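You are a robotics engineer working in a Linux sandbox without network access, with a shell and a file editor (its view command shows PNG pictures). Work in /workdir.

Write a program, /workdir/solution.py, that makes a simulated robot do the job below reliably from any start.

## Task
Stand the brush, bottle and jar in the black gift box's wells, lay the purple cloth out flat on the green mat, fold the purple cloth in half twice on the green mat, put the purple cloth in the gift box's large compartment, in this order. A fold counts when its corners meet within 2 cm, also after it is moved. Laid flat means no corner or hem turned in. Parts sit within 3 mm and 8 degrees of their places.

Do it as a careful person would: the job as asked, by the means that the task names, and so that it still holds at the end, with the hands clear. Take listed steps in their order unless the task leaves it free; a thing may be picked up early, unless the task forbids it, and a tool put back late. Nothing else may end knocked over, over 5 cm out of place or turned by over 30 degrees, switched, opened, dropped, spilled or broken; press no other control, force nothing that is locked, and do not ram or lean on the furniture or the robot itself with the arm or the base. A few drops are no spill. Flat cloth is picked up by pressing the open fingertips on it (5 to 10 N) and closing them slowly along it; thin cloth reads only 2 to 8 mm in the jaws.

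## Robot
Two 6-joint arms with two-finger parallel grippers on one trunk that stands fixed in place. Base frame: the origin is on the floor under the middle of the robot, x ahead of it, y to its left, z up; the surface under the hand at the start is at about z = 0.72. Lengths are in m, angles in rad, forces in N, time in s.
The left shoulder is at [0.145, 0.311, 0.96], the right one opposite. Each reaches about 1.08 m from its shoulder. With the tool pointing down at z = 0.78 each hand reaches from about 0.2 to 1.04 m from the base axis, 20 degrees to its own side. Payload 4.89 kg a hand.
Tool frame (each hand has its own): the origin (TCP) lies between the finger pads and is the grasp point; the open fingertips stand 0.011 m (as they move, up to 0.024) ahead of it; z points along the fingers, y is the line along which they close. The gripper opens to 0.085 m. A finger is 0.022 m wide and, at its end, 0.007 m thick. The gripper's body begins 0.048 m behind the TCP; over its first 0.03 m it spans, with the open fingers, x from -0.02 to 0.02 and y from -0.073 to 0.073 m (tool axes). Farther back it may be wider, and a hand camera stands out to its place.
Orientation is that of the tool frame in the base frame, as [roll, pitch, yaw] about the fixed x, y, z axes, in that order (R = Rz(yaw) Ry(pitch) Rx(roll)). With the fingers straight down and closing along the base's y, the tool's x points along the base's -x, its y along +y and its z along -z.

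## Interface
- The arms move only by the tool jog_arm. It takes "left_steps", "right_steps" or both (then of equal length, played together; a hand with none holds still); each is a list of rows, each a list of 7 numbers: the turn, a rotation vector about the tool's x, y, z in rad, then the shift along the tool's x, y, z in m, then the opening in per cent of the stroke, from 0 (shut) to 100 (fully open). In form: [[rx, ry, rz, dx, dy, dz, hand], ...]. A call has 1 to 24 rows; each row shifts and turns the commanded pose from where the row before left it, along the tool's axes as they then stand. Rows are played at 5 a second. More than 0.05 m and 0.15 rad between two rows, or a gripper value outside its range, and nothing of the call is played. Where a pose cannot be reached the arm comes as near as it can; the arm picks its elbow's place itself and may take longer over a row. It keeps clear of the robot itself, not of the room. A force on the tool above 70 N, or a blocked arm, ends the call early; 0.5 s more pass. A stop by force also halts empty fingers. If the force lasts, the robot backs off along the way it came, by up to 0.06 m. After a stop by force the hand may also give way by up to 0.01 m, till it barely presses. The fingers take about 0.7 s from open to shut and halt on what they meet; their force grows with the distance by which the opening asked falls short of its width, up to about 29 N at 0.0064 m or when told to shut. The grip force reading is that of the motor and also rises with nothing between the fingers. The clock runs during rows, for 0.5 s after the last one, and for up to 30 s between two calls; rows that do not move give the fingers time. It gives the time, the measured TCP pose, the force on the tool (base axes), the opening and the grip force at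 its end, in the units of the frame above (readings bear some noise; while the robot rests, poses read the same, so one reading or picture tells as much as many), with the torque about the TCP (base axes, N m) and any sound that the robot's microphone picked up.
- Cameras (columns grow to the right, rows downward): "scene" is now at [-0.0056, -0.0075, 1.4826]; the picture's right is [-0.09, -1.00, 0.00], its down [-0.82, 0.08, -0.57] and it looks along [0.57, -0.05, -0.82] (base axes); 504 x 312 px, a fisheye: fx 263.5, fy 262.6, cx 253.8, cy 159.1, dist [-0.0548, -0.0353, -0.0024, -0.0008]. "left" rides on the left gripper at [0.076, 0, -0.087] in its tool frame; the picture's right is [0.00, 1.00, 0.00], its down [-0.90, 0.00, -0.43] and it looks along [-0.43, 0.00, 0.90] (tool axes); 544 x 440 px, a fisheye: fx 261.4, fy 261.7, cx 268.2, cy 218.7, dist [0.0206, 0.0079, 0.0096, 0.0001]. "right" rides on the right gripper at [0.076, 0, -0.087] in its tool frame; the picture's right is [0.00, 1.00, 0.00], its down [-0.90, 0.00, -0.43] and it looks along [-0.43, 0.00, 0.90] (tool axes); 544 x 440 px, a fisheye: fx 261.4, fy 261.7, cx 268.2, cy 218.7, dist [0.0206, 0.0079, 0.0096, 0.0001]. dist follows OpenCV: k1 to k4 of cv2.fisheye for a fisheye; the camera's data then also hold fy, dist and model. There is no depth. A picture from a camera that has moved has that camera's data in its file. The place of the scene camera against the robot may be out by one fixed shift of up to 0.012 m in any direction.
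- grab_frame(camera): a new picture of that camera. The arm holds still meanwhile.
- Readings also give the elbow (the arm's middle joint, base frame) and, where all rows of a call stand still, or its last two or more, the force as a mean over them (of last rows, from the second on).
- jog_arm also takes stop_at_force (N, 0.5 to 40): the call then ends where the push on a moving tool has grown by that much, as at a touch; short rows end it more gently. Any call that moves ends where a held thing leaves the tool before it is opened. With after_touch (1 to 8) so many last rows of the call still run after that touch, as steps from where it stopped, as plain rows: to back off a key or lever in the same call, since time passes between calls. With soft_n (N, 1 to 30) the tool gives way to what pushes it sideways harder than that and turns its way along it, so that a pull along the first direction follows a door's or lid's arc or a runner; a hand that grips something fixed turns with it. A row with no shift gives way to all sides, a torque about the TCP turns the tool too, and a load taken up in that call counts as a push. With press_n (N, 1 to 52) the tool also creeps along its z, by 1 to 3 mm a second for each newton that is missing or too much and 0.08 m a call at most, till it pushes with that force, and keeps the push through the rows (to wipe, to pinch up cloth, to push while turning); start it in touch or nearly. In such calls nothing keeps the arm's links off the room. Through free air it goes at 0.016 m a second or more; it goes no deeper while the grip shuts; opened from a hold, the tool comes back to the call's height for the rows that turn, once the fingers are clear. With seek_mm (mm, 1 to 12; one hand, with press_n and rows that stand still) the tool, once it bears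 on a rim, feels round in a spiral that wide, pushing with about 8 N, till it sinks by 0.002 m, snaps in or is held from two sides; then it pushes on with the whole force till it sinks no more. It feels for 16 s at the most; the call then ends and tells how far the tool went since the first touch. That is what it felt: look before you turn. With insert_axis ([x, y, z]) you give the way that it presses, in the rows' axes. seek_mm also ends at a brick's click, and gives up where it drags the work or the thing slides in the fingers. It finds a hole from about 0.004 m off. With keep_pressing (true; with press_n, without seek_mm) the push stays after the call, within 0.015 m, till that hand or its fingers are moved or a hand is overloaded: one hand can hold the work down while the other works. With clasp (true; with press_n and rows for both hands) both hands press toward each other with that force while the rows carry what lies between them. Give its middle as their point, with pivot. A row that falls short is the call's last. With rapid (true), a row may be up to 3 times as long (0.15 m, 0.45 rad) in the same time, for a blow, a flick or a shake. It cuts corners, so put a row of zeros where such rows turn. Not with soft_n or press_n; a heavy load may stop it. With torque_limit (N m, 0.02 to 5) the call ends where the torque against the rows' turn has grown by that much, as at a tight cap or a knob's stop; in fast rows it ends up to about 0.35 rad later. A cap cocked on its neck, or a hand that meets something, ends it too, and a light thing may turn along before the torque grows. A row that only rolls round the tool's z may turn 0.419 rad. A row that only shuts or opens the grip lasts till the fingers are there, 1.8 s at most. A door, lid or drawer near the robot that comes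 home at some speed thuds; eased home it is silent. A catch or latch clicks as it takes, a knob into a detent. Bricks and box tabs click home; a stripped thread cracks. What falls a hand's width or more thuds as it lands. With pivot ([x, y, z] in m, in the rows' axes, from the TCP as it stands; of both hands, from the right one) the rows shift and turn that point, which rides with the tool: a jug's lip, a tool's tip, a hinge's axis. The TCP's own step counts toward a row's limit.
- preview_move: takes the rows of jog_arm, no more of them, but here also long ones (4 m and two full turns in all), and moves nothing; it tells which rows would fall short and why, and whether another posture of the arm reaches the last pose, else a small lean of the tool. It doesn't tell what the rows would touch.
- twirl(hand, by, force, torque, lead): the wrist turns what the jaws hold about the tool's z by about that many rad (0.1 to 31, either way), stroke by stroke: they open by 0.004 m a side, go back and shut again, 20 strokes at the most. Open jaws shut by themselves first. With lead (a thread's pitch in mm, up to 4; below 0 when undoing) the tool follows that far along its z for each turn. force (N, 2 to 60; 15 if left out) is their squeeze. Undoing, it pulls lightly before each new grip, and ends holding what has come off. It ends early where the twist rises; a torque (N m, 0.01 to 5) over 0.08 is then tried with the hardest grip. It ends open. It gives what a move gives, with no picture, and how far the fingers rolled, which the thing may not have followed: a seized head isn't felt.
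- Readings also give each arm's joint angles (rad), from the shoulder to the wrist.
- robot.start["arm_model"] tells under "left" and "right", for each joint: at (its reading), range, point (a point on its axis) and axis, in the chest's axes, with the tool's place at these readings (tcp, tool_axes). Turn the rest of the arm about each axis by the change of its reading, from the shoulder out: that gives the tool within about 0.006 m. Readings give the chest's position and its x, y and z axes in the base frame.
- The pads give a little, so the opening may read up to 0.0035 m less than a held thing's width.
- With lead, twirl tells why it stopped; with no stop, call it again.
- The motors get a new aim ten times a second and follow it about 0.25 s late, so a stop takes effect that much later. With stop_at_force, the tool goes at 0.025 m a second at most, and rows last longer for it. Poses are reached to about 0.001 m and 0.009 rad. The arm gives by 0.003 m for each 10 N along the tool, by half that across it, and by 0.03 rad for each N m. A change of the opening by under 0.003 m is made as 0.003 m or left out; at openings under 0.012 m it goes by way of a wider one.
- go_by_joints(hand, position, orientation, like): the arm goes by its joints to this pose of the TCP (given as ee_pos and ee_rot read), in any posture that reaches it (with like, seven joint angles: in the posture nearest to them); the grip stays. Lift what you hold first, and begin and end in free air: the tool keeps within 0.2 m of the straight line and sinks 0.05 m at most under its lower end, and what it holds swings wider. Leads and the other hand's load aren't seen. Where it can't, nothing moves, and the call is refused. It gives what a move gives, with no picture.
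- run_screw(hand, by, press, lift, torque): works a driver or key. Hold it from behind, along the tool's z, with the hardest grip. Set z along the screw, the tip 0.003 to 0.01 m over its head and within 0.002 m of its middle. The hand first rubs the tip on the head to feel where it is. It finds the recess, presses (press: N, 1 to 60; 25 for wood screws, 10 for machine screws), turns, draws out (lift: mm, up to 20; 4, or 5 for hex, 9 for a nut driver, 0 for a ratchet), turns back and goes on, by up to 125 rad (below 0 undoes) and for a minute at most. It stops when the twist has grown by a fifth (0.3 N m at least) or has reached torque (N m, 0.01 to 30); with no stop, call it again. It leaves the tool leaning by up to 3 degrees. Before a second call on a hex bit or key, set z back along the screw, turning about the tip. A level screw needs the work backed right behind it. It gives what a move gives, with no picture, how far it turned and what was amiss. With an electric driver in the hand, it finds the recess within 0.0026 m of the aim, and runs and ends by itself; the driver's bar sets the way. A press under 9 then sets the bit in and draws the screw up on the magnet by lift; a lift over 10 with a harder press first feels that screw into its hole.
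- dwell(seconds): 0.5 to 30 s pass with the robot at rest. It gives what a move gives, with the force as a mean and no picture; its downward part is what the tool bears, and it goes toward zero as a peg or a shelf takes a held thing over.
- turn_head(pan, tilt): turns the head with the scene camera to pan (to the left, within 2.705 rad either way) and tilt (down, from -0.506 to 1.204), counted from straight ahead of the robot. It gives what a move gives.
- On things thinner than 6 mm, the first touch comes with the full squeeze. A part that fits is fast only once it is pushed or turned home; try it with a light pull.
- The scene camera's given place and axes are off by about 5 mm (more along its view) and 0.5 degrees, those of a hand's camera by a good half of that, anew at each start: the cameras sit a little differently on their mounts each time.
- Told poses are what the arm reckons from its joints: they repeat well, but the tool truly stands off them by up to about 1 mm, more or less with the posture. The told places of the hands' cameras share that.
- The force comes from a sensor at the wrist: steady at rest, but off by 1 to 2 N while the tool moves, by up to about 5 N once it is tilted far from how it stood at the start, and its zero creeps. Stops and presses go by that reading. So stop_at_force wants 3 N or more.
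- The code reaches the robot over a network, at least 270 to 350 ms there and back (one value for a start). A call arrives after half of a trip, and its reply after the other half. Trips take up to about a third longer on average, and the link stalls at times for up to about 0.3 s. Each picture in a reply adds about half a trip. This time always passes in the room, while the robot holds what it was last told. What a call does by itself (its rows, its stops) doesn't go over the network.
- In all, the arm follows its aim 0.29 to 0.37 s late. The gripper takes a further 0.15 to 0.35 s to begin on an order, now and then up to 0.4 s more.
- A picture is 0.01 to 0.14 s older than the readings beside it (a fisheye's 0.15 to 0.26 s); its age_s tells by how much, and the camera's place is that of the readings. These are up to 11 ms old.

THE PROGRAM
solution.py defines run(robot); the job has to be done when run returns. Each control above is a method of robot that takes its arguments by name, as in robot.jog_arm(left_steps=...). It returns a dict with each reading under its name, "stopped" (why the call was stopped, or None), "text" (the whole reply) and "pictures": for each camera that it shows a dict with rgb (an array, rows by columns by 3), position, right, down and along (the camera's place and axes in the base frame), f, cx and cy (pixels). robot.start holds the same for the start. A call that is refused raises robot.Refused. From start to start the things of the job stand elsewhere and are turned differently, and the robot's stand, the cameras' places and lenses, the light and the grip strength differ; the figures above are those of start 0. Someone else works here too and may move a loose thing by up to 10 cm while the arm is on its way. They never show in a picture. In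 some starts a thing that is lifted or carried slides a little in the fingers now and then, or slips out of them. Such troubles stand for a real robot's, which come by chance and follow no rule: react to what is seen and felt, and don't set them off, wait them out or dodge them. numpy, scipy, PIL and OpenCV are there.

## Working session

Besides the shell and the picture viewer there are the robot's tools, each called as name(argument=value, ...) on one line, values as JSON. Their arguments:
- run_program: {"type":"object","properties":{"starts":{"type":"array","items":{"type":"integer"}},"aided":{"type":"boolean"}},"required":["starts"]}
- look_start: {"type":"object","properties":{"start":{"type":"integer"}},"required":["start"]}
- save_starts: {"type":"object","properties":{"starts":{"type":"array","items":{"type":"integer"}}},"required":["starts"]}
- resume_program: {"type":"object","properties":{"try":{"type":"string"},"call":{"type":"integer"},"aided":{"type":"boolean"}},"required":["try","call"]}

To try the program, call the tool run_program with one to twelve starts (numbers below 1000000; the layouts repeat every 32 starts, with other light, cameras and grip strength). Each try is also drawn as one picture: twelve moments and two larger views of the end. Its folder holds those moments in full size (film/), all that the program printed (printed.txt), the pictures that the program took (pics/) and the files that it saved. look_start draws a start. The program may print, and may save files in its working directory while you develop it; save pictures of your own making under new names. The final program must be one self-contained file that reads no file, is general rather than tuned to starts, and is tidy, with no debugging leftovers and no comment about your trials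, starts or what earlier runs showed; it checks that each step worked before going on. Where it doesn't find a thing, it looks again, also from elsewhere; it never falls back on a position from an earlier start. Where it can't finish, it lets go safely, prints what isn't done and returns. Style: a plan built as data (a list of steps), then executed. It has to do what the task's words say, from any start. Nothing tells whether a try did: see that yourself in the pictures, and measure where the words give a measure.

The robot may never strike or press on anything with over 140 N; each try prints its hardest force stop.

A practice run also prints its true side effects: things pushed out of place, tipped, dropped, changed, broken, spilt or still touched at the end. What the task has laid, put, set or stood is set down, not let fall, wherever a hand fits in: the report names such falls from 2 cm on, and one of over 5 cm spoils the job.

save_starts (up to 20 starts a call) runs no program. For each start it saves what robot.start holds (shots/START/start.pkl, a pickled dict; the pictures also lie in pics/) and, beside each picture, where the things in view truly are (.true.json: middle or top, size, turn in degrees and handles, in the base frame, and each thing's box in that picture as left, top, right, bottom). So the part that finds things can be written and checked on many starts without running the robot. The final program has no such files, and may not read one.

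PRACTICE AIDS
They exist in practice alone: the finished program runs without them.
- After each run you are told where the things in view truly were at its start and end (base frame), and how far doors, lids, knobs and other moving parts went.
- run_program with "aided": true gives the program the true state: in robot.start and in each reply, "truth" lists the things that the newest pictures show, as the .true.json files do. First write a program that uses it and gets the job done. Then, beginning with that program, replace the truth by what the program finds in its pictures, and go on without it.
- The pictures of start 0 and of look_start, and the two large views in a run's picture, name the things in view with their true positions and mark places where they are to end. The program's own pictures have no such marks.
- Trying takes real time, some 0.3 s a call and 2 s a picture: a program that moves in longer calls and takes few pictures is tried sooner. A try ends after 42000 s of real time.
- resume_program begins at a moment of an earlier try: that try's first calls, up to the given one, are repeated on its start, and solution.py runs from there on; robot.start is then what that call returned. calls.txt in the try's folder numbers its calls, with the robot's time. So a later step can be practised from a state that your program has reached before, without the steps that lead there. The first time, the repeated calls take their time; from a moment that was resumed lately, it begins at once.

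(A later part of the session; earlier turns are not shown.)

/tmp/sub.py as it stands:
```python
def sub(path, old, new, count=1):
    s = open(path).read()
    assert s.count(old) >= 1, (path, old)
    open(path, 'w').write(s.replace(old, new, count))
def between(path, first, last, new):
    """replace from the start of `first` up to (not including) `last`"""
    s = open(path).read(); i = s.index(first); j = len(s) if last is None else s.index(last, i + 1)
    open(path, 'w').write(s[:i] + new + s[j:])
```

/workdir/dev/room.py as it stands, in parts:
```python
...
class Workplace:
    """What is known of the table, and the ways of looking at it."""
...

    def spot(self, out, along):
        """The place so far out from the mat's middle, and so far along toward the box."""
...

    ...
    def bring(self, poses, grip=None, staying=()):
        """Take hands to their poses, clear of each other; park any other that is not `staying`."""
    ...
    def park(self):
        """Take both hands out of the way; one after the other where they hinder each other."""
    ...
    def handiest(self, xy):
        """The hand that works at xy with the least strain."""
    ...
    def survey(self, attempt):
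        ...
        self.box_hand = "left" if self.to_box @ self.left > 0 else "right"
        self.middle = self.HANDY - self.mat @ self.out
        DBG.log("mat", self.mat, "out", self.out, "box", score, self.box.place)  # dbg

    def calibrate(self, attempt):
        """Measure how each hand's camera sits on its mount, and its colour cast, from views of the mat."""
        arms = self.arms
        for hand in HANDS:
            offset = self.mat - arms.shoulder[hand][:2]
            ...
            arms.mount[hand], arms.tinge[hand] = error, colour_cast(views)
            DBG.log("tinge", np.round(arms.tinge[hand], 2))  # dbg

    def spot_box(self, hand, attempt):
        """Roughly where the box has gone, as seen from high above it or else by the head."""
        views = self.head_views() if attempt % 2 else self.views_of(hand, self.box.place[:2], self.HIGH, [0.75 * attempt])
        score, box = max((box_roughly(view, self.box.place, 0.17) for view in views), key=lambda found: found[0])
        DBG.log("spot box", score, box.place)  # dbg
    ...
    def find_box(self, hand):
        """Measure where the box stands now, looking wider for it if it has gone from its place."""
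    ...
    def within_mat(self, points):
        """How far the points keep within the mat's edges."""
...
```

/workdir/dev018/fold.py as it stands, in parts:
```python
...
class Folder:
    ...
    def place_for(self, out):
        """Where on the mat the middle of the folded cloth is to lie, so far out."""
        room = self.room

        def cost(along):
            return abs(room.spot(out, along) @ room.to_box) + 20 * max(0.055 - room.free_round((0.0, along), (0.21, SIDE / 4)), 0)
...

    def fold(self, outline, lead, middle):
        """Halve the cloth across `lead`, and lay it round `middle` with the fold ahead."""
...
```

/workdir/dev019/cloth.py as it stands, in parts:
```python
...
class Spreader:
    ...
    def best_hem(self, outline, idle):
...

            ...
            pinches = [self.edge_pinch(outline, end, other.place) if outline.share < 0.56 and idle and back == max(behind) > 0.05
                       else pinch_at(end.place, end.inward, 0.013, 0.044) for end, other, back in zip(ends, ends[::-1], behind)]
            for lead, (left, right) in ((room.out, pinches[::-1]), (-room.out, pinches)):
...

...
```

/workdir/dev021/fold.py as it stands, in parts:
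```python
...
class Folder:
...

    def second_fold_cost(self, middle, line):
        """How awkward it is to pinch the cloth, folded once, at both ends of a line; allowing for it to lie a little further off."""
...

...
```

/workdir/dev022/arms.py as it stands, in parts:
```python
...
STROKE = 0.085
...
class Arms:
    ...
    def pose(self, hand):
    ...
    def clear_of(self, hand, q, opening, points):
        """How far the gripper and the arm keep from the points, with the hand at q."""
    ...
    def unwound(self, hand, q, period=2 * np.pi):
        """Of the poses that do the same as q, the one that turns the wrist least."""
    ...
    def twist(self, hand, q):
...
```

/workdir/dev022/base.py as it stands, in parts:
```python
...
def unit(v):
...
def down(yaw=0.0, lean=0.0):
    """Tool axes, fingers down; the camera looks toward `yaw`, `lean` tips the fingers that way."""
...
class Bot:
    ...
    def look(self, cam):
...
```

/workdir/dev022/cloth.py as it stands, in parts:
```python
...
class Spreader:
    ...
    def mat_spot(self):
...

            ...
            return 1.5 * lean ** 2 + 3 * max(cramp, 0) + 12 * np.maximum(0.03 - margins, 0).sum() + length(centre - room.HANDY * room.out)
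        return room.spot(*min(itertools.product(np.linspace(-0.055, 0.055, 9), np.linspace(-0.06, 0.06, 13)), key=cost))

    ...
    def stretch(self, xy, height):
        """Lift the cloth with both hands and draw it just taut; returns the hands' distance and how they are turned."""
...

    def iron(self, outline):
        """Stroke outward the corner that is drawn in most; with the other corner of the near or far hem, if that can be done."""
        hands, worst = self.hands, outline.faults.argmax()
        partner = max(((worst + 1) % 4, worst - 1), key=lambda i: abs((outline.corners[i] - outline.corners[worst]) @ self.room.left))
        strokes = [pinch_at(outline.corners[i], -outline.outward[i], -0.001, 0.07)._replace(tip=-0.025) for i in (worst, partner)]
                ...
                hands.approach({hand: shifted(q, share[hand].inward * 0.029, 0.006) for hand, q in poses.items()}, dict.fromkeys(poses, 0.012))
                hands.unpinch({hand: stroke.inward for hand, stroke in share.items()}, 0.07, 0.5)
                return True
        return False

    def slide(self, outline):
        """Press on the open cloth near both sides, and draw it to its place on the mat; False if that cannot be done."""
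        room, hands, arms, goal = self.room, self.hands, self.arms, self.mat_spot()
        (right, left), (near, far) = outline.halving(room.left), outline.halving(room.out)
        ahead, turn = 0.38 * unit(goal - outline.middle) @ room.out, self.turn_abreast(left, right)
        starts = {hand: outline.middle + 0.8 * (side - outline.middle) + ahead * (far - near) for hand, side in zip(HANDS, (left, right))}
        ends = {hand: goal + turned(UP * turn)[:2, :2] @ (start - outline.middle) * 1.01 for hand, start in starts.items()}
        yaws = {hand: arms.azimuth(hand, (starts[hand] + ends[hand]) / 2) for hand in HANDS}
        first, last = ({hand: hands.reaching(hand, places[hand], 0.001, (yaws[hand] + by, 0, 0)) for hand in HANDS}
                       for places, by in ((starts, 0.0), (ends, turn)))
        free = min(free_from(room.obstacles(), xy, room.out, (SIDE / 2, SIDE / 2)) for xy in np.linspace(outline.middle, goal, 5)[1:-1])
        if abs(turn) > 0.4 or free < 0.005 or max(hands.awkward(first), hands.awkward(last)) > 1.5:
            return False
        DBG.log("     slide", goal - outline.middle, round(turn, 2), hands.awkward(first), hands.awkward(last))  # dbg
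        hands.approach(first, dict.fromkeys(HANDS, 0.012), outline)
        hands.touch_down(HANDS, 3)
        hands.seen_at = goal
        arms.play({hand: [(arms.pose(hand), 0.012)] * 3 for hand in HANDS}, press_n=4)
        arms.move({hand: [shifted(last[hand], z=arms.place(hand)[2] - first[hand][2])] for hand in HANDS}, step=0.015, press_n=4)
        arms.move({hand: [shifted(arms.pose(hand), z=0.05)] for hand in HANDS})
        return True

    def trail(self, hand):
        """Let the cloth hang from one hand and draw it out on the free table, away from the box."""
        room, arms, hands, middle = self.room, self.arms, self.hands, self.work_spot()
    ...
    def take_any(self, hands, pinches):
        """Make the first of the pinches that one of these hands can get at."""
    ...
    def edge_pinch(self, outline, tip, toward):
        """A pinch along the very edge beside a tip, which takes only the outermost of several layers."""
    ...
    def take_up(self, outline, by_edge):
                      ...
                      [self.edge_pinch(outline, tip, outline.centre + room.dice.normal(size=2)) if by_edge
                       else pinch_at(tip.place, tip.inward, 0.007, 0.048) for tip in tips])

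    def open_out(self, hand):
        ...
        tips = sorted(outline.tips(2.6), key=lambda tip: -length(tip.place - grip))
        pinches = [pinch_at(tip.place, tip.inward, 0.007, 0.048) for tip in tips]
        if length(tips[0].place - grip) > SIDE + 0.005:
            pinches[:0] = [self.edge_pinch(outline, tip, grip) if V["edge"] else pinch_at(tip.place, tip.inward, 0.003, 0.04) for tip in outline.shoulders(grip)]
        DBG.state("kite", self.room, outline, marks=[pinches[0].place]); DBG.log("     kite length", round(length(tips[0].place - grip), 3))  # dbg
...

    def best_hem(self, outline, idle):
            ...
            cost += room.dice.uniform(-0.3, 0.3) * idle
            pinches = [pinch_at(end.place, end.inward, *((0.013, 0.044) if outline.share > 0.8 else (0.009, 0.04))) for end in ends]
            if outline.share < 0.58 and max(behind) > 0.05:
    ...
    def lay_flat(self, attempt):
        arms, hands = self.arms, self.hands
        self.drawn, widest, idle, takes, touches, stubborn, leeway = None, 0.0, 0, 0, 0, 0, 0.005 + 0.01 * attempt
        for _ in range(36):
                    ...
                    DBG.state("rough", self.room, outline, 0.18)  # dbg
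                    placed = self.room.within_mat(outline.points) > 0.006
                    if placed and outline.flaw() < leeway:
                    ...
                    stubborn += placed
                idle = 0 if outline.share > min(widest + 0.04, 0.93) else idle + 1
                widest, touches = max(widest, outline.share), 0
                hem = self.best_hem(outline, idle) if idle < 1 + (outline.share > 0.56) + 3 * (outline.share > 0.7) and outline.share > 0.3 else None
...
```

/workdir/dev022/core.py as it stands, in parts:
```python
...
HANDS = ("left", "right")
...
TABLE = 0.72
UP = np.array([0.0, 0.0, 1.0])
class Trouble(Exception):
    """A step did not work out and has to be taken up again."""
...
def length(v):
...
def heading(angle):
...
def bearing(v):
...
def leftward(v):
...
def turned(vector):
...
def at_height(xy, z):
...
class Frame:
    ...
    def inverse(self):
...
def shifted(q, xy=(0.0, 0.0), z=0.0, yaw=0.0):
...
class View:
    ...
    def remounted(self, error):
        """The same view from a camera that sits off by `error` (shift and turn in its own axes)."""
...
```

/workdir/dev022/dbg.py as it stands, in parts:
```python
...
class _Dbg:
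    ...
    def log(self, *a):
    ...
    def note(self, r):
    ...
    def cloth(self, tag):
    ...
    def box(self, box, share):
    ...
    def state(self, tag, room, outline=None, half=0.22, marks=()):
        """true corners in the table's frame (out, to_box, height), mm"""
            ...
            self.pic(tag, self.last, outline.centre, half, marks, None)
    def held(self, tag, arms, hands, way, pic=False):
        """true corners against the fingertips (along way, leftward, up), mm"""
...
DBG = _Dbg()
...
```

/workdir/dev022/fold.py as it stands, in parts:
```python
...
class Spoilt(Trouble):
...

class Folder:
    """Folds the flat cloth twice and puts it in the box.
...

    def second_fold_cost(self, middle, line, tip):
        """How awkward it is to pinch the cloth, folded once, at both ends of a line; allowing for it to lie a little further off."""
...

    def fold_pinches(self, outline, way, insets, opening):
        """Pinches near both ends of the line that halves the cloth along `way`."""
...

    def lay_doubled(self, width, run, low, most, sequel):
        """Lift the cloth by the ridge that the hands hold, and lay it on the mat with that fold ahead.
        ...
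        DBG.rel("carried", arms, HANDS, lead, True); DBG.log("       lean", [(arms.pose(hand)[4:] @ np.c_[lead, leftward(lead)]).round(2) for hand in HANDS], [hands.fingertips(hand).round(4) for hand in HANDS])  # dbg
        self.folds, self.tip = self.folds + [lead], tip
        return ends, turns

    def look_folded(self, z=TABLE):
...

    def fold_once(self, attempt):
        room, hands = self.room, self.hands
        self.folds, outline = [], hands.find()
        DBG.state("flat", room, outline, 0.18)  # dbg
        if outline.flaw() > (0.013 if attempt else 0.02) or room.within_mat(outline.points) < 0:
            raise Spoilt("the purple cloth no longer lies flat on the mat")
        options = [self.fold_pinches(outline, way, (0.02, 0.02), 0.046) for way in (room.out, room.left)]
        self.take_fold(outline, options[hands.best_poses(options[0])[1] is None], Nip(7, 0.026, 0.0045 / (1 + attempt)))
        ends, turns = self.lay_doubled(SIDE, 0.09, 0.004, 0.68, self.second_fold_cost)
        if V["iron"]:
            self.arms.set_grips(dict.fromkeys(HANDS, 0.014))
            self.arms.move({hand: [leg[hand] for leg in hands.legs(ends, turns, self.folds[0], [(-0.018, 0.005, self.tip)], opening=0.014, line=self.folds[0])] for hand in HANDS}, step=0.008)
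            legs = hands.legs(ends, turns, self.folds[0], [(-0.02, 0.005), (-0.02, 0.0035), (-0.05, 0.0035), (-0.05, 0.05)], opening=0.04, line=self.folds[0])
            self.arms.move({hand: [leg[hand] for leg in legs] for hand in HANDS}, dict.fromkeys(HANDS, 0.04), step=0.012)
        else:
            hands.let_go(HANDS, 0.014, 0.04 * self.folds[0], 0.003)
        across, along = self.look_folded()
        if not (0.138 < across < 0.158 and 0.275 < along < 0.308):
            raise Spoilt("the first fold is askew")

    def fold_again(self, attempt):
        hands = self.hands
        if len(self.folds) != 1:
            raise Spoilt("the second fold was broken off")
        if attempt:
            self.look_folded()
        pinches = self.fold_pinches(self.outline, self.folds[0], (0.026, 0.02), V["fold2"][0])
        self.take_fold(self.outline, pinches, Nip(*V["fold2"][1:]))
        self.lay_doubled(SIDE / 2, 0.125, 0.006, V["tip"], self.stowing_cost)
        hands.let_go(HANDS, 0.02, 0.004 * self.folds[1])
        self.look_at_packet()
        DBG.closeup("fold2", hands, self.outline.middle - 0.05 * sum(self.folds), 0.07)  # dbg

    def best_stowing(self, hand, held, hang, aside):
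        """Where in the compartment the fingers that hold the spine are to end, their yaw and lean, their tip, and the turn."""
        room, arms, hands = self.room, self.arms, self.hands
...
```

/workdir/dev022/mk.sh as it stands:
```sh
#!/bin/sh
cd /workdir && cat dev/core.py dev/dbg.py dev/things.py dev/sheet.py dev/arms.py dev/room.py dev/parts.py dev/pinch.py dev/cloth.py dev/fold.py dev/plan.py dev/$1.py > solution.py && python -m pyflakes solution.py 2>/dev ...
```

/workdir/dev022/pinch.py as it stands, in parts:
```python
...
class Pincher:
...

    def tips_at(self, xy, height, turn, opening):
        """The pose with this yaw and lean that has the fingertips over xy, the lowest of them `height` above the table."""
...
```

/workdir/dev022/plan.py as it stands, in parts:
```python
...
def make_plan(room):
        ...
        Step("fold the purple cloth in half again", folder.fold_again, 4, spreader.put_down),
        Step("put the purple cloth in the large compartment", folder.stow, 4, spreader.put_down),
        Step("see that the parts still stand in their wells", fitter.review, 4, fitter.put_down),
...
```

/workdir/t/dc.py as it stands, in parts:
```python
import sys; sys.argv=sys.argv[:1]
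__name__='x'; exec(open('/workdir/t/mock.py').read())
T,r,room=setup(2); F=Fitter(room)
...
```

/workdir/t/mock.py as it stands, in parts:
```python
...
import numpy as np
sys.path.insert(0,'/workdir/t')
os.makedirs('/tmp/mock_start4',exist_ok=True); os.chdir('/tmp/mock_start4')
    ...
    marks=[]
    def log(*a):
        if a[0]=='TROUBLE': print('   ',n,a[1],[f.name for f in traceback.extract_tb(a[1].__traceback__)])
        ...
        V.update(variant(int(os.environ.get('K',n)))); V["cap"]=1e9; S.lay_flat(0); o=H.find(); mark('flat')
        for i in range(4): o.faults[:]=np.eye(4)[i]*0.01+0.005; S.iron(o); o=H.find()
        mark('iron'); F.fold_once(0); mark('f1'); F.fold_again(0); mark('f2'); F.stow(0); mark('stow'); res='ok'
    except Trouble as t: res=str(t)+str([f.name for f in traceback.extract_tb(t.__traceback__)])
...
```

```bash
cd /workdir; cat > t/ed23.py <<'E'
import sys; sys.path.insert(0,'/workdir/t')
from sub import *
R,C,P,F,L='dev/room.py','dev/cloth.py','dev/pinch.py','dev/fold.py','dev/plan.py'
# mat
sub(R,'''        self.middle = self.HANDY - self.mat @ self.out
''','')
sub(R,'''    def spot(self, out, along):''','''    @property
    def middle(self):
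        """How far out from the mat's middle both hands work best."""
        return self.HANDY - self.mat @ self.out

    def spot(self, out, along):''')
sub(R,'''from views of the mat."""
        arms = self.arms
''','''from views of the mat; then the mat."""
        arms, corrected = self.arms, []
''')
sub(R,'''            DBG.log("tinge", np.round(arms.tinge[hand], 2))  # dbg
''','''            DBG.log("tinge", np.round(arms.tinge[hand], 2))  # dbg
            corrected += [view.remounted(error) for view in views[:3]]
        corners = mat_corners(corrected)
        if corners is not None and length(corners.mean(0) - self.mat) < 0.03:
            self.mat = corners.mean(0)
''')
# pincher
sub(P,'''    def tips_at(self''','''    def corner_heights(self, outline):
        """How high the corners of the open cloth stand, told by how far they shift between views from either side."""
        room, hand, reaches = self.room, self.room.handiest(outline.middle), []
        for side in (1, -1):
            room.bring({hand: pose(outline.middle + 0.032 * room.out + side * 0.14 * room.left, TABLE + 0.28, bearing(room.out))}, STROKE)
            seen = cloth_outline([self.arms.look(hand)], outline.middle) or outline
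            reaches.append((seen.points @ outline.outward.T).max(0))
        heights = 0.002 + 1.85 * (reaches[1] - reaches[0]) * np.sign(outline.outward @ room.left)
        DBG.heights(outline, heights)  # dbg
        return heights

    def tips_at(self''')
sub('dev/dbg.py','''    def held(self''','''    def heights(self, outline, heights):
        c = self.corners()
        if c is None: return
        c = c[[np.linalg.norm(c[:, :2] - p, axis=1).argmin() for p in outline.corners]]
        self.log('     heights v', self.views, (heights * 1000).round(), 'true', ((c[:, 2] - TABLE) * 1000).round(), 'gaps', (outline.gaps * 1000).round(), 'true', (((outline.corners - c[:, :2]) * outline.outward).sum(1) * 1000).round())
    def held(self''')
# spreader
sub(C,"np.linspace(-0.055, 0.055, 9), np.linspace(-0.06, 0.06, 13)","np.linspace(-0.05, 0.05, 9), np.linspace(-0.05, 0.05, 11)")
between(C,'    def iron(self','        partner =','''    def iron(self, outline, worst):
        """Stroke a corner outward; with the other corner of the near or far hem, if that can be done."""
        hands = self.hands
''')
sub(C,'''0.07, 0.5)
                return True
        return False
''','''0.07, 0.5)
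                return

    def crimp(self, outline, corner):
        """Pinch up a corner that curls upward and smooth it out again, which bends it down."""
        hands, pinch = self.hands, pinch_at(outline.points_out[corner], -outline.outward[corner], 0.013, 0.044)
        DBG.log("     crimp", corner)  # dbg
        self.take_any(HANDS[::1 if outline.outward[corner] @ self.room.left > 0 else -1], [pinch])
        hands.unpinch(dict.fromkeys(hands.holding(), pinch.inward), 0.06, 0.6)

    def touch_up(self, outline):
        """Crimp the corners that curl upward and iron those that are drawn in; returns the outline then."""
        hands, done = self.hands, []
        while outline.flaw() < 0.03 and len(done) < 5:
            needs = [(need, remedy, corner) for remedy, amounts in ((self.crimp, hands.corner_heights(outline) / 0.01), (self.iron, outline.faults / 0.006))
                     for corner, need in enumerate(amounts)]
            for need, remedy, corner in sorted(needs, key=lambda each: -each[0]):
                job = (remedy, *np.sign([outline.outward[corner] @ way for way in (self.room.out, self.room.left)]))
                if need > 1 + done.count(job) and done.count(job) < 2:
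                    break
            else:
                break
            done.append(job)
            remedy(outline, corner)
            outline = hands.find()
            DBG.state("rough", self.room, outline, 0.18)  # dbg
        return outline
''')
sub(C,'''[self.edge_pinch(outline, tip, grip) if V["edge"] else pinch_at(tip.place, tip.inward, 0.003, 0.04) for tip in outline.shoulders(grip)]''','''[self.edge_pinch(outline, tip, grip) for tip in outline.shoulders(grip)]''')
sub(C,"else pinch_at(tip.place, tip.inward, 0.007, 0.048) for tip in tips])","else pinch_at(tip.place, tip.inward, 0.013, 0.048) for tip in tips])")
sub(C,"pinches = [pinch_at(tip.place, tip.inward, 0.007, 0.048) for tip in tips]","pinches = [pinch_at(tip.place, tip.inward, 0.013, 0.048) for tip in tips]")
sub(C,"pinch_at(end.place, end.inward, *((0.013, 0.044) if outline.share > 0.8 else (0.009, 0.04)))","pinch_at(end.place, end.inward, 0.013, 0.044)")
sub(C,"self.drawn, widest, idle, takes, touches, stubborn, leeway = None, 0.0, 0, 0, 0, 0, 0.005 + 0.01 * attempt","self.drawn, widest, idle, takes, slides, stubborn, leeway = None, 0.0, 0, 0, 0, 0, 0.01 + 0.01 * attempt")
between(C,'                    placed = self.room.within_mat','                idle = 0 if','''                    if self.room.within_mat(outline.points) > 0.002:
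                        outline = self.touch_up(outline)
                        if outline.flaw() < leeway and self.room.within_mat(outline.points) > 0.002:
                            return
                        stubborn, leeway = stubborn + 1, min(leeway + 0.003, 0.022)
                    elif slides < 2 and self.slide(outline):
                        slides += 1
                        continue
''')
sub(C,"widest, touches = max(widest, outline.share), 0","widest, slides = max(widest, outline.share), 0")
# folder
between(F,'    def fold_pinches','    def lay_doubled','''    def fold_pinches(self, first, second, insets, opening):
        """Pinches near both ends of a line across the cloth."""
        line = unit(second - first)
        return self.hands.easiest([Pinch(place, leftward(line), opening) for place in (first + insets[0] * line, second - insets[1] * line)])

    def take_fold(self, outline, pinches, how):
        """Pinch up a ridge on the line of the fold, and see that as much cloth lies to either side of it."""
        hands = self.hands
        DBG.log("     take fold", pinches["left"].opening, tuple(how), round(hands.best_poses(pinches)[0], 2))  # dbg
        hands.pinch(pinches, outline, how=how)
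        reaches = np.array([reach for hand in HANDS for reach in self.hem_reaches(hand)] or [self.hang])
        DBG.rel("pinched", self.arms, HANDS, pinches["left"].inward, True); DBG.log("     reaches", (reaches * 1000).round())  # dbg
        if np.ptp(reaches) > 0.03 or not 0.105 < reaches.mean() < 0.148:
            hands.unpinch({hand: pinch.inward for hand, pinch in pinches.items()}, 0.06, 0.0)
            raise Spoilt("the fingers did not catch the line of the fold")
        self.hang = reaches.mean() - 0.002

''')
between(F,'    def fold_once','    def best_stowing','''    def fold_once(self, attempt):
        """Fold the cloth so that its less even corners come to lie underneath, where the next fold hems them in."""
        room, hands = self.room, self.hands
        self.folds, outline = [], hands.find()
        DBG.state("flat", room, outline, 0.18)  # dbg
        if outline.flaw() > (0.013 if attempt else 0.024) or room.within_mat(outline.points) < 0:
            raise Spoilt("the purple cloth no longer lies flat on the mat")
        uneven = outline.gaps + 0.8 * hands.corner_heights(outline)

        def sequel(middle, lead, tip):
            return self.second_fold_cost(middle, lead) + 60 * (uneven[outline.outward @ lead < 0].max() - uneven.min())
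        options = [self.fold_pinches(*outline.halving(way), (0.02, 0.02), 0.046) for way in (room.out, room.left)]
        self.take_fold(outline, options[hands.best_poses(options[0])[1] is None], Nip(7, 0.026, 0.0045 / (1 + attempt)))
        self.lay_doubled(SIDE, 0.09, 0.004, 0.68, sequel)
        hands.let_go(HANDS, 0.014, 0.04 * self.folds[0], 0.003)
        across, along = self.look_folded()
        if not (0.135 < across < 0.162 and 0.275 < along < 0.31):
            raise Spoilt("the first fold is askew")

    def fold_again(self, attempt):
        hands = self.hands
        if len(self.folds) != 1:
            raise Spoilt("the second fold was broken off")
        if attempt:
            self.look_folded()
        (hems, spine), ends = self.outline.halving(self.folds[0]), sorted(self.outline.corners, key=lambda corner: corner @ self.folds[0])[2:]
        along = unit(ends[1] - ends[0])
        pinches = self.fold_pinches(hems + along * ((spine - hems) @ along), spine, (0.026, 0.02), V["fold2"][0])
        self.take_fold(self.outline, pinches, Nip(*V["fold2"][1:]))
        self.lay_doubled(SIDE / 2, 0.125, 0.006, 0.6, self.stowing_cost)
        hands.let_go(HANDS, 0.02, 0.004 * self.folds[1])
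        self.look_at_packet()
        DBG.closeup("fold2", hands, self.outline.middle - 0.05 * sum(self.folds), 0.07)  # dbg

''')
sub(F,"def second_fold_cost(self, middle, line, tip):","def second_fold_cost(self, middle, line):")
sub(F,'''        self.folds, self.tip = self.folds + [lead], tip
        return ends, turns
''','''        self.folds, self.tip = self.folds + [lead], tip
''')
between(F,'    def best_stowing',None,'''    def stowing_hand(self):
        return min(HANDS, key=lambda hand: max(self.arms.stretch(hand, pose(xy, TABLE + 0.05)) for xy in (self.room.box.place, self.outline.middle)))

    def take_spine(self, hand, attempt):
        """Take the packet by its spine, the outer finger sliding under it; after a failure, further in."""
        arms, hands = self.arms, self.hands
        if attempt:
            self.look_at_packet()
        hems, edge = self.outline.halving(self.folds[1])
        spine = self.folds[1] = unit(edge - hems)
        ahead, opening, tip, how = [(0.013, 0.04, self.tip, Nip(0, 0.0, 0.002)), (0.004, 0.05, self.tip, Nip(0, 0.0, 0.002)),
                                    (-0.009, 0.04, 0.11, Nip(5))][min(attempt, 2)]
        hands.pinch({hand: Pinch(hems + (self.hang + ahead) * spine, -spine, opening, opening / 2, 0.0, tip)}, self.outline, how=how)
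        DBG.rel("pinched3", arms, [hand], spine, True)  # dbg
        if arms.opening(hand) < 0.0027 and not attempt:
            hands.carry([{hand: shifted(arms.pose(hand), z=-0.012)}])
            hands.let_go([hand], 0.02)
            raise Trouble("the fingers caught only the outer layer of the purple cloth")
        offset, held = hands.fingertips(hand)[:2] - hems, tipped(arms.pose(hand)[3:], spine, -tip)
        return Hold(hand, offset @ spine, offset @ leftward(spine), held, tip)

    def laying(self, hold, middle, floor, lead, margin, most):
        """The least awkward way to lay the packet with its hems `margin` behind `middle`, and how awkward that is."""
        arms, hands, hand, obstacles, options = self.arms, self.hands, hold.hand, self.room.obstacles(), []
        turn = bearing(lead) - bearing(self.folds[1])
        finish = middle + (hold.hang - margin) * lead + hold.aside * leftward(lead)
        held = np.append(arms.unwound(hand, pose(finish, TABLE, hold.turn[0] + turn))[3], turned(UP * turn)[:2, :2] @ hold.turn[1:])
        first = hands.reaching(hand, finish - 0.18 * lead, 0.16, held, line=lead)
        for tip in np.linspace(0, most, 4):
            last = hands.leaning(hand, finish, floor + 0.005, tipped(held, lead, tip), line=lead)
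            free = min(arms.clear_of(hand, shifted(last, z=z), opening, obstacles) for opening, z in ((0.0, 0.0), (0.02, 0.002)))
            askew = [abs((q[4:] - held[1:]) @ leftward(lead)) for q in (first, last)]
            cost = length(first[4:]) + 2 * askew[0] + 3 * askew[1] + max(last[4:] @ lead, -most) + 0.01 * tip + 10 * margin \\
                + 0.2 * abs(held[0] - hold.turn[0]) + 2 * max(arms.twist(hand, last) - 2.5, 0) + 200 * max(0.004 - free, 0)
            options.append(Laying(cost, lead, finish, floor, held, tip))
        return min(options, key=lambda laying: laying.cost)

    def lay_packet(self, hold, laying, path):
        """Let the packet hang, and lay it down along a path of (way still to go, height, share of the tip)."""
        arms, hands, hand, hang, lead = self.arms, self.hands, hold.hand, hold.hang, laying.lead
        DBG.log("     stowing", hand, np.round([laying.cost, laying.tip, hang], 3), lead)  # dbg
        lifted = hands.legs({hand: hands.fingertips(hand)[:2]}, {hand: hold.turn}, self.folds[1],
                            [(0.3 * hang, 0.7 * hang, 0.3 * hold.tip), (0.5 * hang, hang + 0.02), (0.5 * hang, path[0][1])])
        low = 0.007 * (1 - np.sin(laying.tip))
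        path = [(back, laying.floor + height, share * laying.tip) for back, height, share in path + [(0.018, low + 0.005, 1.0), (0.0, low, 1.0)]]
        legs = hands.legs({hand: laying.finish}, {hand: laying.turn}, lead, path, line=lead)
        self.folds = [turned(UP * (bearing(lead) - bearing(self.folds[1])))[:2, :2] @ fold for fold in self.folds]
        try:
            hands.carry(lifted + legs[:1], step=0.025, rest=2)
            DBG.rel("hanging3", arms, [hand], lead, True)  # dbg
            hands.draw_out(legs[1:])
        except Trouble as trouble:
            raise Spoilt(trouble) from None
        DBG.rel("carried3", arms, [hand], lead, True)  # dbg
        hands.seen_at, self.hang, self.tip = laying.finish - 0.06 * lead, hang, laying.tip
        hands.let_go([hand], max(arms.opening(hand) + 0.011, 0.014), 0.002 * lead, 0.002)
        self.look_at_packet(TABLE + laying.floor)

    def even_up(self, attempt):
        """Let the packet hang by its spine, which draws its layers level, and lay it on the mat again."""
        if not V["settle"]: return  # dbg
        room, hold = self.room, self.take_spine(self.stowing_hand(), attempt)
        middle, hang = room.spot(np.clip(room.middle, -0.09, 0.09), 0.03), hold.hang
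        laying = min((self.laying(hold, middle, 0.0, lead, SIDE / 4, 0.6) for lead in (room.to_box, self.folds[1])), key=lambda laying: laying.cost)
        self.lay_packet(hold, laying, [(hang + 0.145, hang + 0.04, 0.0), (hang + 0.145, hang + 0.025, 0.0), (hang + 0.125, hang, 0.0), (hang + 0.07, hang - 0.009, 0.2),
                                       (hang + 0.006, hang - 0.02, 0.5), (0.65 * hang, 0.55 * hang, 0.9), (0.043, 0.03, 1.0)])
        DBG.closeup("settled", self.hands, self.outline.middle - 0.05 * sum(self.folds), 0.07)  # dbg

    def stow(self, attempt):
        room, hand = self.room, self.stowing_hand()
        room.find_box(hand)
        hold, home = self.take_spine(hand, attempt), room.box(COMPARTMENT)
        leads = [heading(bearing(room.box.axes[:, 0]) + quarter * np.pi / 2) for quarter in (-1, 0, 1)]
        laying = min((self.laying(hold, home[:2], home[2] - TABLE, lead, margin, 0.45) for lead in leads for margin in (0.069, 0.078)),
                     key=lambda laying: laying.cost)
        hang = hold.hang
        self.lay_packet(hold, laying, [(hang + 0.056, hang + 0.11, 0.0), (hang + 0.056, hang + 0.025, 0.0), (hang + 0.011, hang, 0.3),
                                       (hang - 0.024, 0.75 * hang, 0.7), (0.048, 0.032, 1.0)])
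        DBG.log("off lead/left", ((self.outline.middle - home[:2]) @ np.c_[laying.lead, leftward(laying.lead)] * 1000).round()); DBG.closeup("stowed", self.hands, self.outline.middle - 0.04 * sum(self.folds), 0.125)  # dbg
        if np.abs((room.box.inverse()(at_height(self.outline.points, home[2])) - COMPARTMENT)[:, :2]).max() > 0.1:
            raise Spoilt("the purple cloth does not lie wholly in the compartment")
''')
sub(F,'''class Folder:''','''# A hand has the packet's spine, `hang` from its hems and `aside` of its middle; it is turned so, and tipped by `tip` besides.
Hold = namedtuple("Hold", "hand hang aside turn tip")

# The fingers lead the packet one way to `finish`, on a floor so far above the table; they are turned so, and end tipped by `tip`.
Laying = namedtuple("Laying", "cost lead finish floor turn tip")


class Folder:''')
sub(L,'''        Step("put the purple cloth in''','''        Step("even up the layers of the purple cloth", folder.even_up, 4, spreader.put_down),
        Step("put the purple cloth in''')
E
python t/ed23.py && cat > dev/e18.py <<'E'

ORDER = [65, 66, 67, 68, 71, 74, 77, 80, 82, 86, 89, 95]
K = ORDER.index(START) if START in ORDER else 0


def variant(k):
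    nip = [(0.045, 12, 0.021, 0.0084), (0.045, 10, 0.021, 0.0072), (0.045, 12, 0.026, 0.0084)][k % 3]
    return {"budget": 560, "cap": 1e9, "lenient": True, "settle": k % 4 != 3, "fold2": nip}


V = variant(K)


def run(robot):
    DBG.log(V)
    try:
        room = Workplace(robot)
        DBG.arms = room.arms; DBG.note(robot.start)
        DBG.log("undone", carry_out(make_plan(room), room))
        room.park()
    except (Trouble, SystemExit) as t:
        DBG.log('END', t)
    except Exception:
        DBG.log(traceback.format_exc()); print('crash')
    DBG.log('real', time.time() - DBG.t0)
E
sh dev/mk.sh e18; grep -n "stowing" runs/022_start*/log.txt | cut -c1-150; grep -h "pinched3" runs/022_start*/log.txt | cut -c1-170
```

```text
runs/022_start37/log.txt:115: 790.5      stowing 0.65 tip [ 0.35   1.494  3.     0.069  0.012 -0.347]
runs/022_start38/log.txt:133: 768.4      stowing 0.7 tip [0.    0.02  0.    0.069 0.012 0.004]
runs/022_start40/log.txt:145: 967.0      stowing 0.27 tip [ 0.45   6.189  1.     0.069  0.004 -0.449]
runs/022_start41/log.txt:123: 755.8      stowing 0.42 tip [ 0.35  -0.366  0.     0.069  0.012 -0.35 ]
runs/022_start43/log.txt:140: 831.2      stowing 1.53 tip [ 0.45  -0.317  3.     0.069  0.009 -0.451]
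runs/022_start44/log.txt:130: 772.8      stowing 0.29 tip [ 0.45  -6.069  3.     0.069  0.006 -0.451]
runs/022_start53/log.txt:139: 750.6      stowing 0.72 tip [ 0.    -6.159  3.     0.069  0.029  0.002]
runs/022_start83/log.txt:203:1113.4      stowing 0.38 tip [ 0.35  -0.154  1.     0.069  0.012 -0.349]
 790.5      pinched3 v 100 [0.0036] [[-131, 70, -18], [-115, 73, -18], [-128, 72, -13], [-132, 73, -17]]
 768.4      pinched3 v 92 [0.0032] [[-130, -50, -19], [-131, -40, -18], [-100, -87, -19], [-92, -79, -19]]
 967.0      pinched3 v 99 [0.0032] [[-121, 73, -15], [-128, 71, -18], [-130, 74, -20], [-119, 72, -20]]
 755.8      pinched3 v 96 [0.0019] [[-126, -67, -14], [-141, -54, -18], [-141, -61, -16], [-106, -63, 0]]
 831.2      pinched3 v 91 [0.0062] [[-137, 63, -17], [-106, 71, -6], [-106, 87, -19], [-131, 60, -9]]
 772.8      pinched3 v 92 [0.0043] [[-141, 70, -15], [-141, 65, -16], [-124, 75, -19], [-119, 78, -14]]
 750.6      pinched3 v 97 [0.0036] [[-113, -65, 6], [-109, -73, -19], [-127, -64, -19], [-128, -67, -17]]
1113.4      pinched3 v 124 [0.0019] [[-106, 62, -24], [-73, 90, -28], [-127, 49, -28], [-120, 27, -26]]
```

```bash
cd /workdir; for s in 37 38 40 41 43 44 53 83; do echo $s; grep -A2 "reaches\|folded2 v" runs/022_start$s/log.txt | grep "reaches\|seen\|FOLDED2" | sed -n 2,4p | cut -c1-140; done
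```

```text
37
 709.2      reaches [130. 132. 127. 129.]
 741.7      seen 0.26 [147 147 147 146] gaps [0 5 2 2] [0 5 2 2] flaw 144.3
 741.7 FOLDED2 17 [[-5, -2, 1], [12, 1, 1], [-1, -1, 6], [-5, 1, 2]]
38
 686.3      reaches [132. 120. 118. 133.]
 716.1      seen 0.27 [150 159 154 145] gaps [ 2  9 11  3] [ 2  9 11  3] flaw 148.4
 716.1 FOLDED2 56 [[-15, 16, 1], [-14, 26, 2], [8, -25, 1], [21, -17, 1]]
40
 880.5      reaches [132. 134. 132. 134.]
 914.3      seen 0.25 [154 150 142 134] gaps [ 4  6  6 12] [ 4  6  6 18] flaw 159.9
 914.3 FOLDED2 11 [[4, 0, 6], [-4, -1, 3], [-6, 2, 1], [5, 0, 1]]
41
 677.8      reaches [124. 125. 129. 118.]
 710.9      seen 0.26 [145 146 157 139] gaps [3 1 6 3] [3 1 6 3] flaw 145.9
 710.9 FOLDED2 36 [[4, -4, 6], [-11, 6, 3], [-11, -1, 4], [18, -1, 23]]
43
 748.5      reaches [128. 128. 124. 127.]
 786.8      seen 0.27 [148 166 148 139] gaps [ 2 19  3  2] [ 2 30  3  2] flaw 150.6
 786.8 FOLDED2 39 [[-16, -7, 1], [13, 1, 14], [16, 16, 1], [-13, -10, 8]]
44
 683.3      reaches [132. 133. 131. 123.]
 717.2      seen 0.27 [158 145 147 145] gaps [4 6 2 2] [4 6 2 2] flaw 151.6
 717.2 FOLDED2 26 [[-10, -2, 6], [-10, -7, 5], [7, 4, 1], [14, 5, 6]]
53
 668.6      reaches [127. 123. 119. 120.]
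 700.2      seen 0.25 [141 147 148 140] gaps [6 1 2 2] [6 1 2 2] flaw 150.2
 700.2 FOLDED2 29 [[-4, 1, 23], [13, -5, 1], [-3, 4, 1], [-5, 1, 3]]
83
 975.6      reaches [137. 120. 127. 135.]
1033.9      reaches [121. 120. 126. 124.]
1071.4      seen 0.28 [154 162 146 153] gaps [ 3  9 12  8] [ 3  9 12  8] flaw 167.0
```

```bash
cd /workdir; python - <<'E'
import sys; sys.path.insert(0,'/workdir/t')
from sub import *
F='dev/fold.py'
between(F,'        ahead, opening, tip, how = [','        DBG.rel("pinched3"','''        inset, opening, tip, how = [(0.003, 0.04, self.tip, Nip(0, 0.0, 0.002)), (0.012, 0.05, self.tip, Nip(0, 0.0, 0.002)),
                                    (0.025, 0.04, 0.11, Nip(5))][min(attempt, 2)]
        place = hems + (np.clip(length(edge - hems), 0.144, 0.155) - inset) * spine
        hands.pinch({hand: Pinch(place, -spine, opening, opening / 2, 0.0, tip)}, self.outline, how=how)
''')
sub(F,"hands.seen_at, self.hang, self.tip = laying.finish - 0.06 * lead, hang, laying.tip","hands.seen_at, self.tip = laying.finish - 0.06 * lead, laying.tip")
M='t/mock.py'
sub(M,"o.faults[:]=np.eye(4)[i]*0.01+0.005; S.iron(o); o=H.find()","S.iron(o,i); S.crimp(o,i); o=H.find()")
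sub(M,"mark('f2'); F.stow(0)","mark('f2'); F.even_up(0); mark('even'); F.stow(0)")
sub(M,"def log(*a):","DBG.heights=lambda *a:None; Pincher.corner_heights=(lambda f:lambda s,o:f(s,o)*0)(Pincher.corner_heights)\n    def log(*a):")
E
sh dev/mk.sh e18; (L=1 K=0 timeout 550 python t/mock.py 1 2 3 4 7 10 > /tmp/m1.txt 2>&1 &  L=1 K=0 timeout 550 python t/mock.py 13 16 18 22 25 31 > /tmp/m2.txt 2>&1; wait); cat /tmp/m1.txt /tmp/m2.txt | grep -v "iron [12]\|slide\|take fold" | cut -c1-220
```

```text
Traceback (most recent call last):
  File "/workdir/t/mock.py", line 54, in <module>
    T,r,room=setup(n); H=Pincher(room); S=Spreader(H); F=Folder(H); V['cap']=1e9; t0=time.time()
             ~~~~~^^^
  File "/workdir/t/mock.py", line 48, in setup
    room.box_hand='left' if room.to_box@room.left>0 else 'right'; room.middle=0.55-room.mat@room.out
                                                                  ^^^^^^^^^^^
AttributeError: property 'middle' of 'Workplace' object has no setter
Traceback (most recent call last):
  File "/workdir/t/mock.py", line 54, in <module>
    T,r,room=setup(n); H=Pincher(room); S=Spreader(H); F=Folder(H); V['cap']=1e9; t0=time.time()
             ~~~~~^^^
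  File "/workdir/t/mock.py", line 48, in setup
    room.box_hand='left' if room.to_box@room.left>0 else 'right'; room.middle=0.55-room.mat@room.out
                                                                  ^^^^^^^^^^^
AttributeError: property 'middle' of 'Workplace' object has no setter
```

```bash
cd /workdir; sed -i 's/; room.middle=0.55-room.mat@room.out//' t/mock.py; (L=1 K=0 timeout 550 python t/mock.py 1 2 3 4 7 10 > /tmp/m1.txt 2>&1 &  L=1 K=0 timeout 550 python t/mock.py 13 16 18 22 25 31 > /tmp/m2.txt 2>&1; wait); cat /tmp/m1.txt /tmp/m2.txt | grep -v "iron [12]\|slide\|take fold" | cut -c1-220
```

```text
     laying 0.71 lead [0. 1.] tip 0.68 at [ 0.72 -0.28]
     laying 0.69 lead [-1.  0.] tip 0.6 at [ 0.65 -0.23]
     stowing right [0.12 0.6  0.12] [-1.  0.]
     stowing right [0.57 0.45 0.12] [-1.   -0.02]
1 ok 0 t 442 flat 0.081 0.23 | iron 0.059 0.32 | f1 0.012 0.72 | f2 0.041 0.62 | even 0.428 0.60 | stow 0.194 0.60 short 0 work [ 0.56 -0.37] mat [ 0.76 -0.31] [ 0.72 -0.29] 11
     laying 0.88 lead [0. 1.] tip 0.68 at [ 0.77 -0.25]
     laying 0.97 lead [-1. -0.] tip 0.6 at [ 0.7 -0.2]
     stowing left [1.75 0.6  0.12] [-1. -0.]
     stowing right [1.81 0.45 0.12] [-1.   -0.02]
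2 ok 0 t 463 flat 0.080 0.40 | iron 0.059 0.52 | f1 0.014 0.72 | f2 0.038 0.65 | even 0.156 1.18 | stow 0.056 0.76 short 0.0 work [ 0.56 -0.35] mat [ 0.81 -0.31] [ 0.77 -0.28] 14
     laying 0.65 lead [0. 1.] tip 0.68 at [ 0.72 -0.23]
     laying 0.68 lead [-1.  0.] tip 0.6 at [ 0.65 -0.2 ]
     stowing right [0.12 0.6  0.12] [-1.  0.]
     stowing right [0.41 0.45 0.12] [-0.99 -0.12]
3 ok 0 t 446 flat 0.080 0.22 | iron 0.059 0.32 | f1 0.012 0.68 | f2 0.042 0.62 | even 0.418 0.60 | stow 0.268 0.60 short 0 work [ 0.55 -0.35] mat [ 0.76 -0.31] [ 0.72 -0.28] 10
     laying 0.59 lead [-0.  1.] tip 0.68 at [0.48 0.01]
     laying 0.62 lead [-1.  0.] tip 0.6 at [0.55 0.01]
     stowing right [0.12 0.6  0.12] [-1.  0.]
     stowing right [0.26 0.45 0.12] [-1.    0.05]
4 ok 0 t 403 flat 0.276 0.00 | iron 0.058 0.02 | f1 0.021 0.68 | f2 0.042 0.62 | even 0.231 0.60 | stow 0.250 0.60 short 0.0 work [0.5  0.07] mat [0.44 0.01] [0.48 0.  ] 8
     laying 0.59 lead [-0.  1.] tip 0.68 at [0.48 0.01]
     laying 0.62 lead [-1.  0.] tip 0.6 at [0.55 0.01]
     stowing right [0.12 0.6  0.12] [-1.  0.]
     stowing right [0.26 0.45 0.12] [-1.   -0.09]
7 ok 0 t 402 flat 0.256 0.00 | iron 0.058 0.02 | f1 0.021 0.68 | f2 0.042 0.62 | even 0.231 0.60 | stow 0.250 0.60 short 0.0 work [0.5  0.05] mat [0.44 0.01] [0.48 0.  ] 9
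     laying 0.64 lead [0. 1.] tip 0.68 at [ 0.72 -0.21]
     laying 0.69 lead [-1. -0.] tip 0.6 at [ 0.65 -0.1 ]
     stowing left [0.42 0.6  0.12] [-1. -0.]
     stowing left [0.26 0.45 0.12] [-1.   -0.05]
10 ok 0 t 447 flat 0.076 0.00 | iron 0.058 0.05 | f1 0.010 0.68 | f2 0.042 0.62 | even 0.177 0.72 | stow 0.192 0.60 short 0 work [ 0.52 -0.23] mat [ 0.76 -0.21] [ 0.72 -0.17] 11
     laying 0.61 lead [ 0. -1.] tip 0.68 at [0.45 0.12]
     laying 0.62 lead [-1. -0.] tip 0.6 at [0.55 0.01]
     stowing right [0.12 0.6  0.12] [-1. -0.]
     stowing right [0.31 0.45 0.12] [-0.94  0.34]
13 ok 0 t 433 flat 0.076 0.00 | iron 0.058 0.02 | f1 0.018 0.68 | f2 0.042 0.62 | even 0.231 0.60 | stow 0.249 0.60 short 0 work [0.5  0.09] mat [0.44 0.01] [0.48 0.02] 9
     laying 1.36 lead [-0.  1.] tip 0.68 at [ 0.72 -0.3 ]
     laying 0.75 lead [-1. -0.] tip 0.6 at [ 0.65 -0.3 ]
     stowing right [0.12 0.6  0.12] [-1. -0.]
     stowing right [0.27 0.45 0.12] [-0.99  0.14]
16 ok 0 t 442 flat 0.098 0.48 | iron 0.054 0.60 | f1 0.008 0.79 | f2 0.045 0.77 | even 0.445 0.60 | stow 0.316 0.60 short 0.001 work [ 0.56 -0.43] mat [ 0.76 -0.41] [ 0.72 -0.37] 14
     laying 0.61 lead [ 0. -1.] tip 0.68 at [0.45 0.12]
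     laying 0.62 lead [-1. -0.] tip 0.6 at [0.55 0.01]
     stowing right [0.12 0.6  0.12] [-1. -0.]
     stowing right [0.3  0.45 0.12] [-0.96  0.28]
18 ok 0 t 412 flat 0.276 0.00 | iron 0.058 0.02 | f1 0.018 0.68 | f2 0.042 0.62 | even 0.231 0.60 | stow 0.250 0.60 short 0 work [0.5  0.07] mat [0.44 0.01] [0.48 0.  ] 8
     laying 0.63 lead [0. 1.] tip 0.68 at [ 0.72 -0.21]
     laying 0.69 lead [-1.  0.] tip 0.6 at [ 0.65 -0.1 ]
     stowing left [0.42 0.6  0.12] [-1.  0.]
     stowing left [0.25 0.45 0.12] [-1.    0.03]
22 ok 0 t 447 flat 0.076 0.00 | iron 0.058 0.05 | f1 0.011 0.68 | f2 0.042 0.62 | even 0.177 0.72 | stow 0.192 0.60 short 0.0 work [ 0.52 -0.23] mat [ 0.76 -0.21] [ 0.72 -0.17] 10
     laying 0.42 lead [-0.  1.] tip 0.68 at [ 0.43 -0.19]
     laying 0.68 lead [-1.  0.] tip 0.6 at [ 0.55 -0.08]
     stowing right [0.12 0.6  0.12] [-1.  0.]
     stowing right [0.52 0.45 0.12] [-0.21  0.98]
25 ok 0 t 426 flat 0.076 0.00 | iron 0.058 0.02 | f1 0.024 0.68 | f2 0.042 0.62 | even 0.306 0.60 | stow 0.416 0.60 short 0 work [ 0.5  -0.01] mat [ 0.44 -0.19] [ 0.48 -0.15] 9
     laying 0.3 lead [ 0.71 -0.71] tip 0.68 at [0.53 0.14]
     laying 0.81 lead [-0.71 -0.71] tip 0.6 at [0.58 0.19]
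     stowing right [0.24 0.6  0.12] [-0.71 -0.71]
     stowing right [1.   0.45 0.12] [-0.47 -0.88]
31 ok 0 t 411 flat 0.287 0.00 | iron 0.042 0.02 | f1 0.046 0.68 | f2 0.042 0.62 | even 0.127 0.60 | stow 0.240 0.78 short 0.0 work [0.56 0.09] mat [0.59 0.04] [0.58 0.08] 9
```

```bash
cd /workdir; python - <<'E'
import sys; sys.path.insert(0,'/workdir/t')
from sub import *
F='dev/fold.py'
between(F,'        room, hold = self.room, self.take_spine(self.stowing_hand(), attempt)','        self.lay_packet(hold, laying, [(hang + 0.145','''        hold = self.take_spine(self.room.handiest(self.outline.middle), attempt)
        laying, hang = self.laying(hold, self.outline.middle, 0.0, self.folds[1], SIDE / 4, 0.6), hold.hang
''')
between(F,'    def stowing_hand','    def take_spine','')
sub(F,'''        room, hand = self.room, self.stowing_hand()
''','''        room = self.room
        hand = min(HANDS, key=lambda hand: max(self.arms.stretch(hand, pose(xy, TABLE + 0.05)) for xy in (room.box.place, self.outline.middle)))
''')
E
sh dev/mk.sh e18; (L=1 K=0 timeout 550 python t/mock.py 1 2 19 > /tmp/m1.txt 2>&1 &  FULL=1 L=1 K=0 timeout 550 python t/mock.py 16 31 > /tmp/m2.txt 2>&1; wait); cat /tmp/m1.txt /tmp/m2.txt | grep -v "iron [12]\|slide\|take fold" | cut -c1-220; python - <<'E'
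import re
s=open('/workdir/solution.py').read()
print(re.findall(r'V\["\w+ ?\w*"\]',s))
E
```

```text
     laying 0.71 lead [0. 1.] tip 0.68 at [ 0.72 -0.28]
     laying 0.69 lead [-1.  0.] tip 0.6 at [ 0.65 -0.23]
     stowing right [0.12 0.6  0.12] [-1.  0.]
     stowing right [0.57 0.45 0.12] [-1.   -0.02]
1 ok 0 t 441 flat 0.081 0.23 | iron 0.059 0.32 | f1 0.012 0.72 | f2 0.041 0.62 | even 0.424 0.60 | stow 0.194 0.60 short 0 work [ 0.56 -0.37] mat [ 0.76 -0.31] [ 0.72 -0.29] 11
     laying 0.88 lead [0. 1.] tip 0.68 at [ 0.77 -0.25]
     laying 0.97 lead [-1. -0.] tip 0.6 at [ 0.7 -0.2]
     stowing right [0.12 0.6  0.12] [-1. -0.]
     stowing left [0.25 0.45 0.12] [-1.   -0.02]
2 ok 0 t 446 flat 0.080 0.40 | iron 0.059 0.52 | f1 0.014 0.72 | f2 0.038 0.65 | even 0.419 0.60 | stow 0.203 0.60 short 0.0 work [ 0.56 -0.35] mat [ 0.81 -0.31] [ 0.77 -0.28] 14
     laying 2.94 lead [0. 1.] tip 0.34 at [ 0.77 -0.3 ]
     laying 2.02 lead [-1.  0.] tip 0.6 at [ 0.7  -0.28]
     stowing right [0.12 0.6  0.12] [-1.  0.]
     stowing right [0.25 0.45 0.12] [-1.   -0.03]
19 ok 0 t 423 flat 0.101 0.62 | iron 0.060 0.02 | f1 0.009 0.92 | f2 0.047 0.87 | even 0.437 0.60 | stow 0.370 0.60 short 0 work [ 0.57 -0.44] mat [ 0.81 -0.36] [ 0.76 -0.36] 21
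     laying 1.36 lead [-0.  1.] tip 0.68 at [ 0.72 -0.3 ]
     laying 0.75 lead [-1. -0.] tip 0.6 at [ 0.65 -0.3 ]
     stowing right [0.12 0.6  0.12] [-1. -0.]
     stowing right [0.27 0.45 0.12] [-0.99  0.14]
16 ok 0 t 661 flat -0.001 0.62 | iron 0.054 0.60 | f1 0.008 0.79 | f2 0.045 0.77 | even 0.435 0.60 | stow 0.316 0.60 short 0.017 work [ 0.56 -0.43] mat [ 0.76 -0.41] [ 0.72 -0.37] 18
     laying 0.3 lead [ 0.71 -0.71] tip 0.68 at [0.53 0.14]
     laying 0.81 lead [-0.71 -0.71] tip 0.6 at [0.58 0.19]
     stowing left [0.12 0.6  0.12] [-0.71 -0.71]
     stowing right [1.   0.45 0.12] [-0.47 -0.88]
31 ok 0 t 615 flat 0.033 0.60 | iron 0.042 0.02 | f1 0.046 0.68 | f2 0.042 0.62 | even 0.312 0.60 | stow 0.107 0.78 short 0.0 work [0.56 0.09] mat [0.59 0.04] [0.58 0.08] 12
['V["cap"]', 'V["lenient"]', 'V["fold2"]', 'V["fold2"]', 'V["settle"]', 'V["cap"]', 'V["cap"]', 'V["budget"]']
```

```bash
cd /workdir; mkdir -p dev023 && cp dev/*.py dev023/
```

```text
(no output)
```

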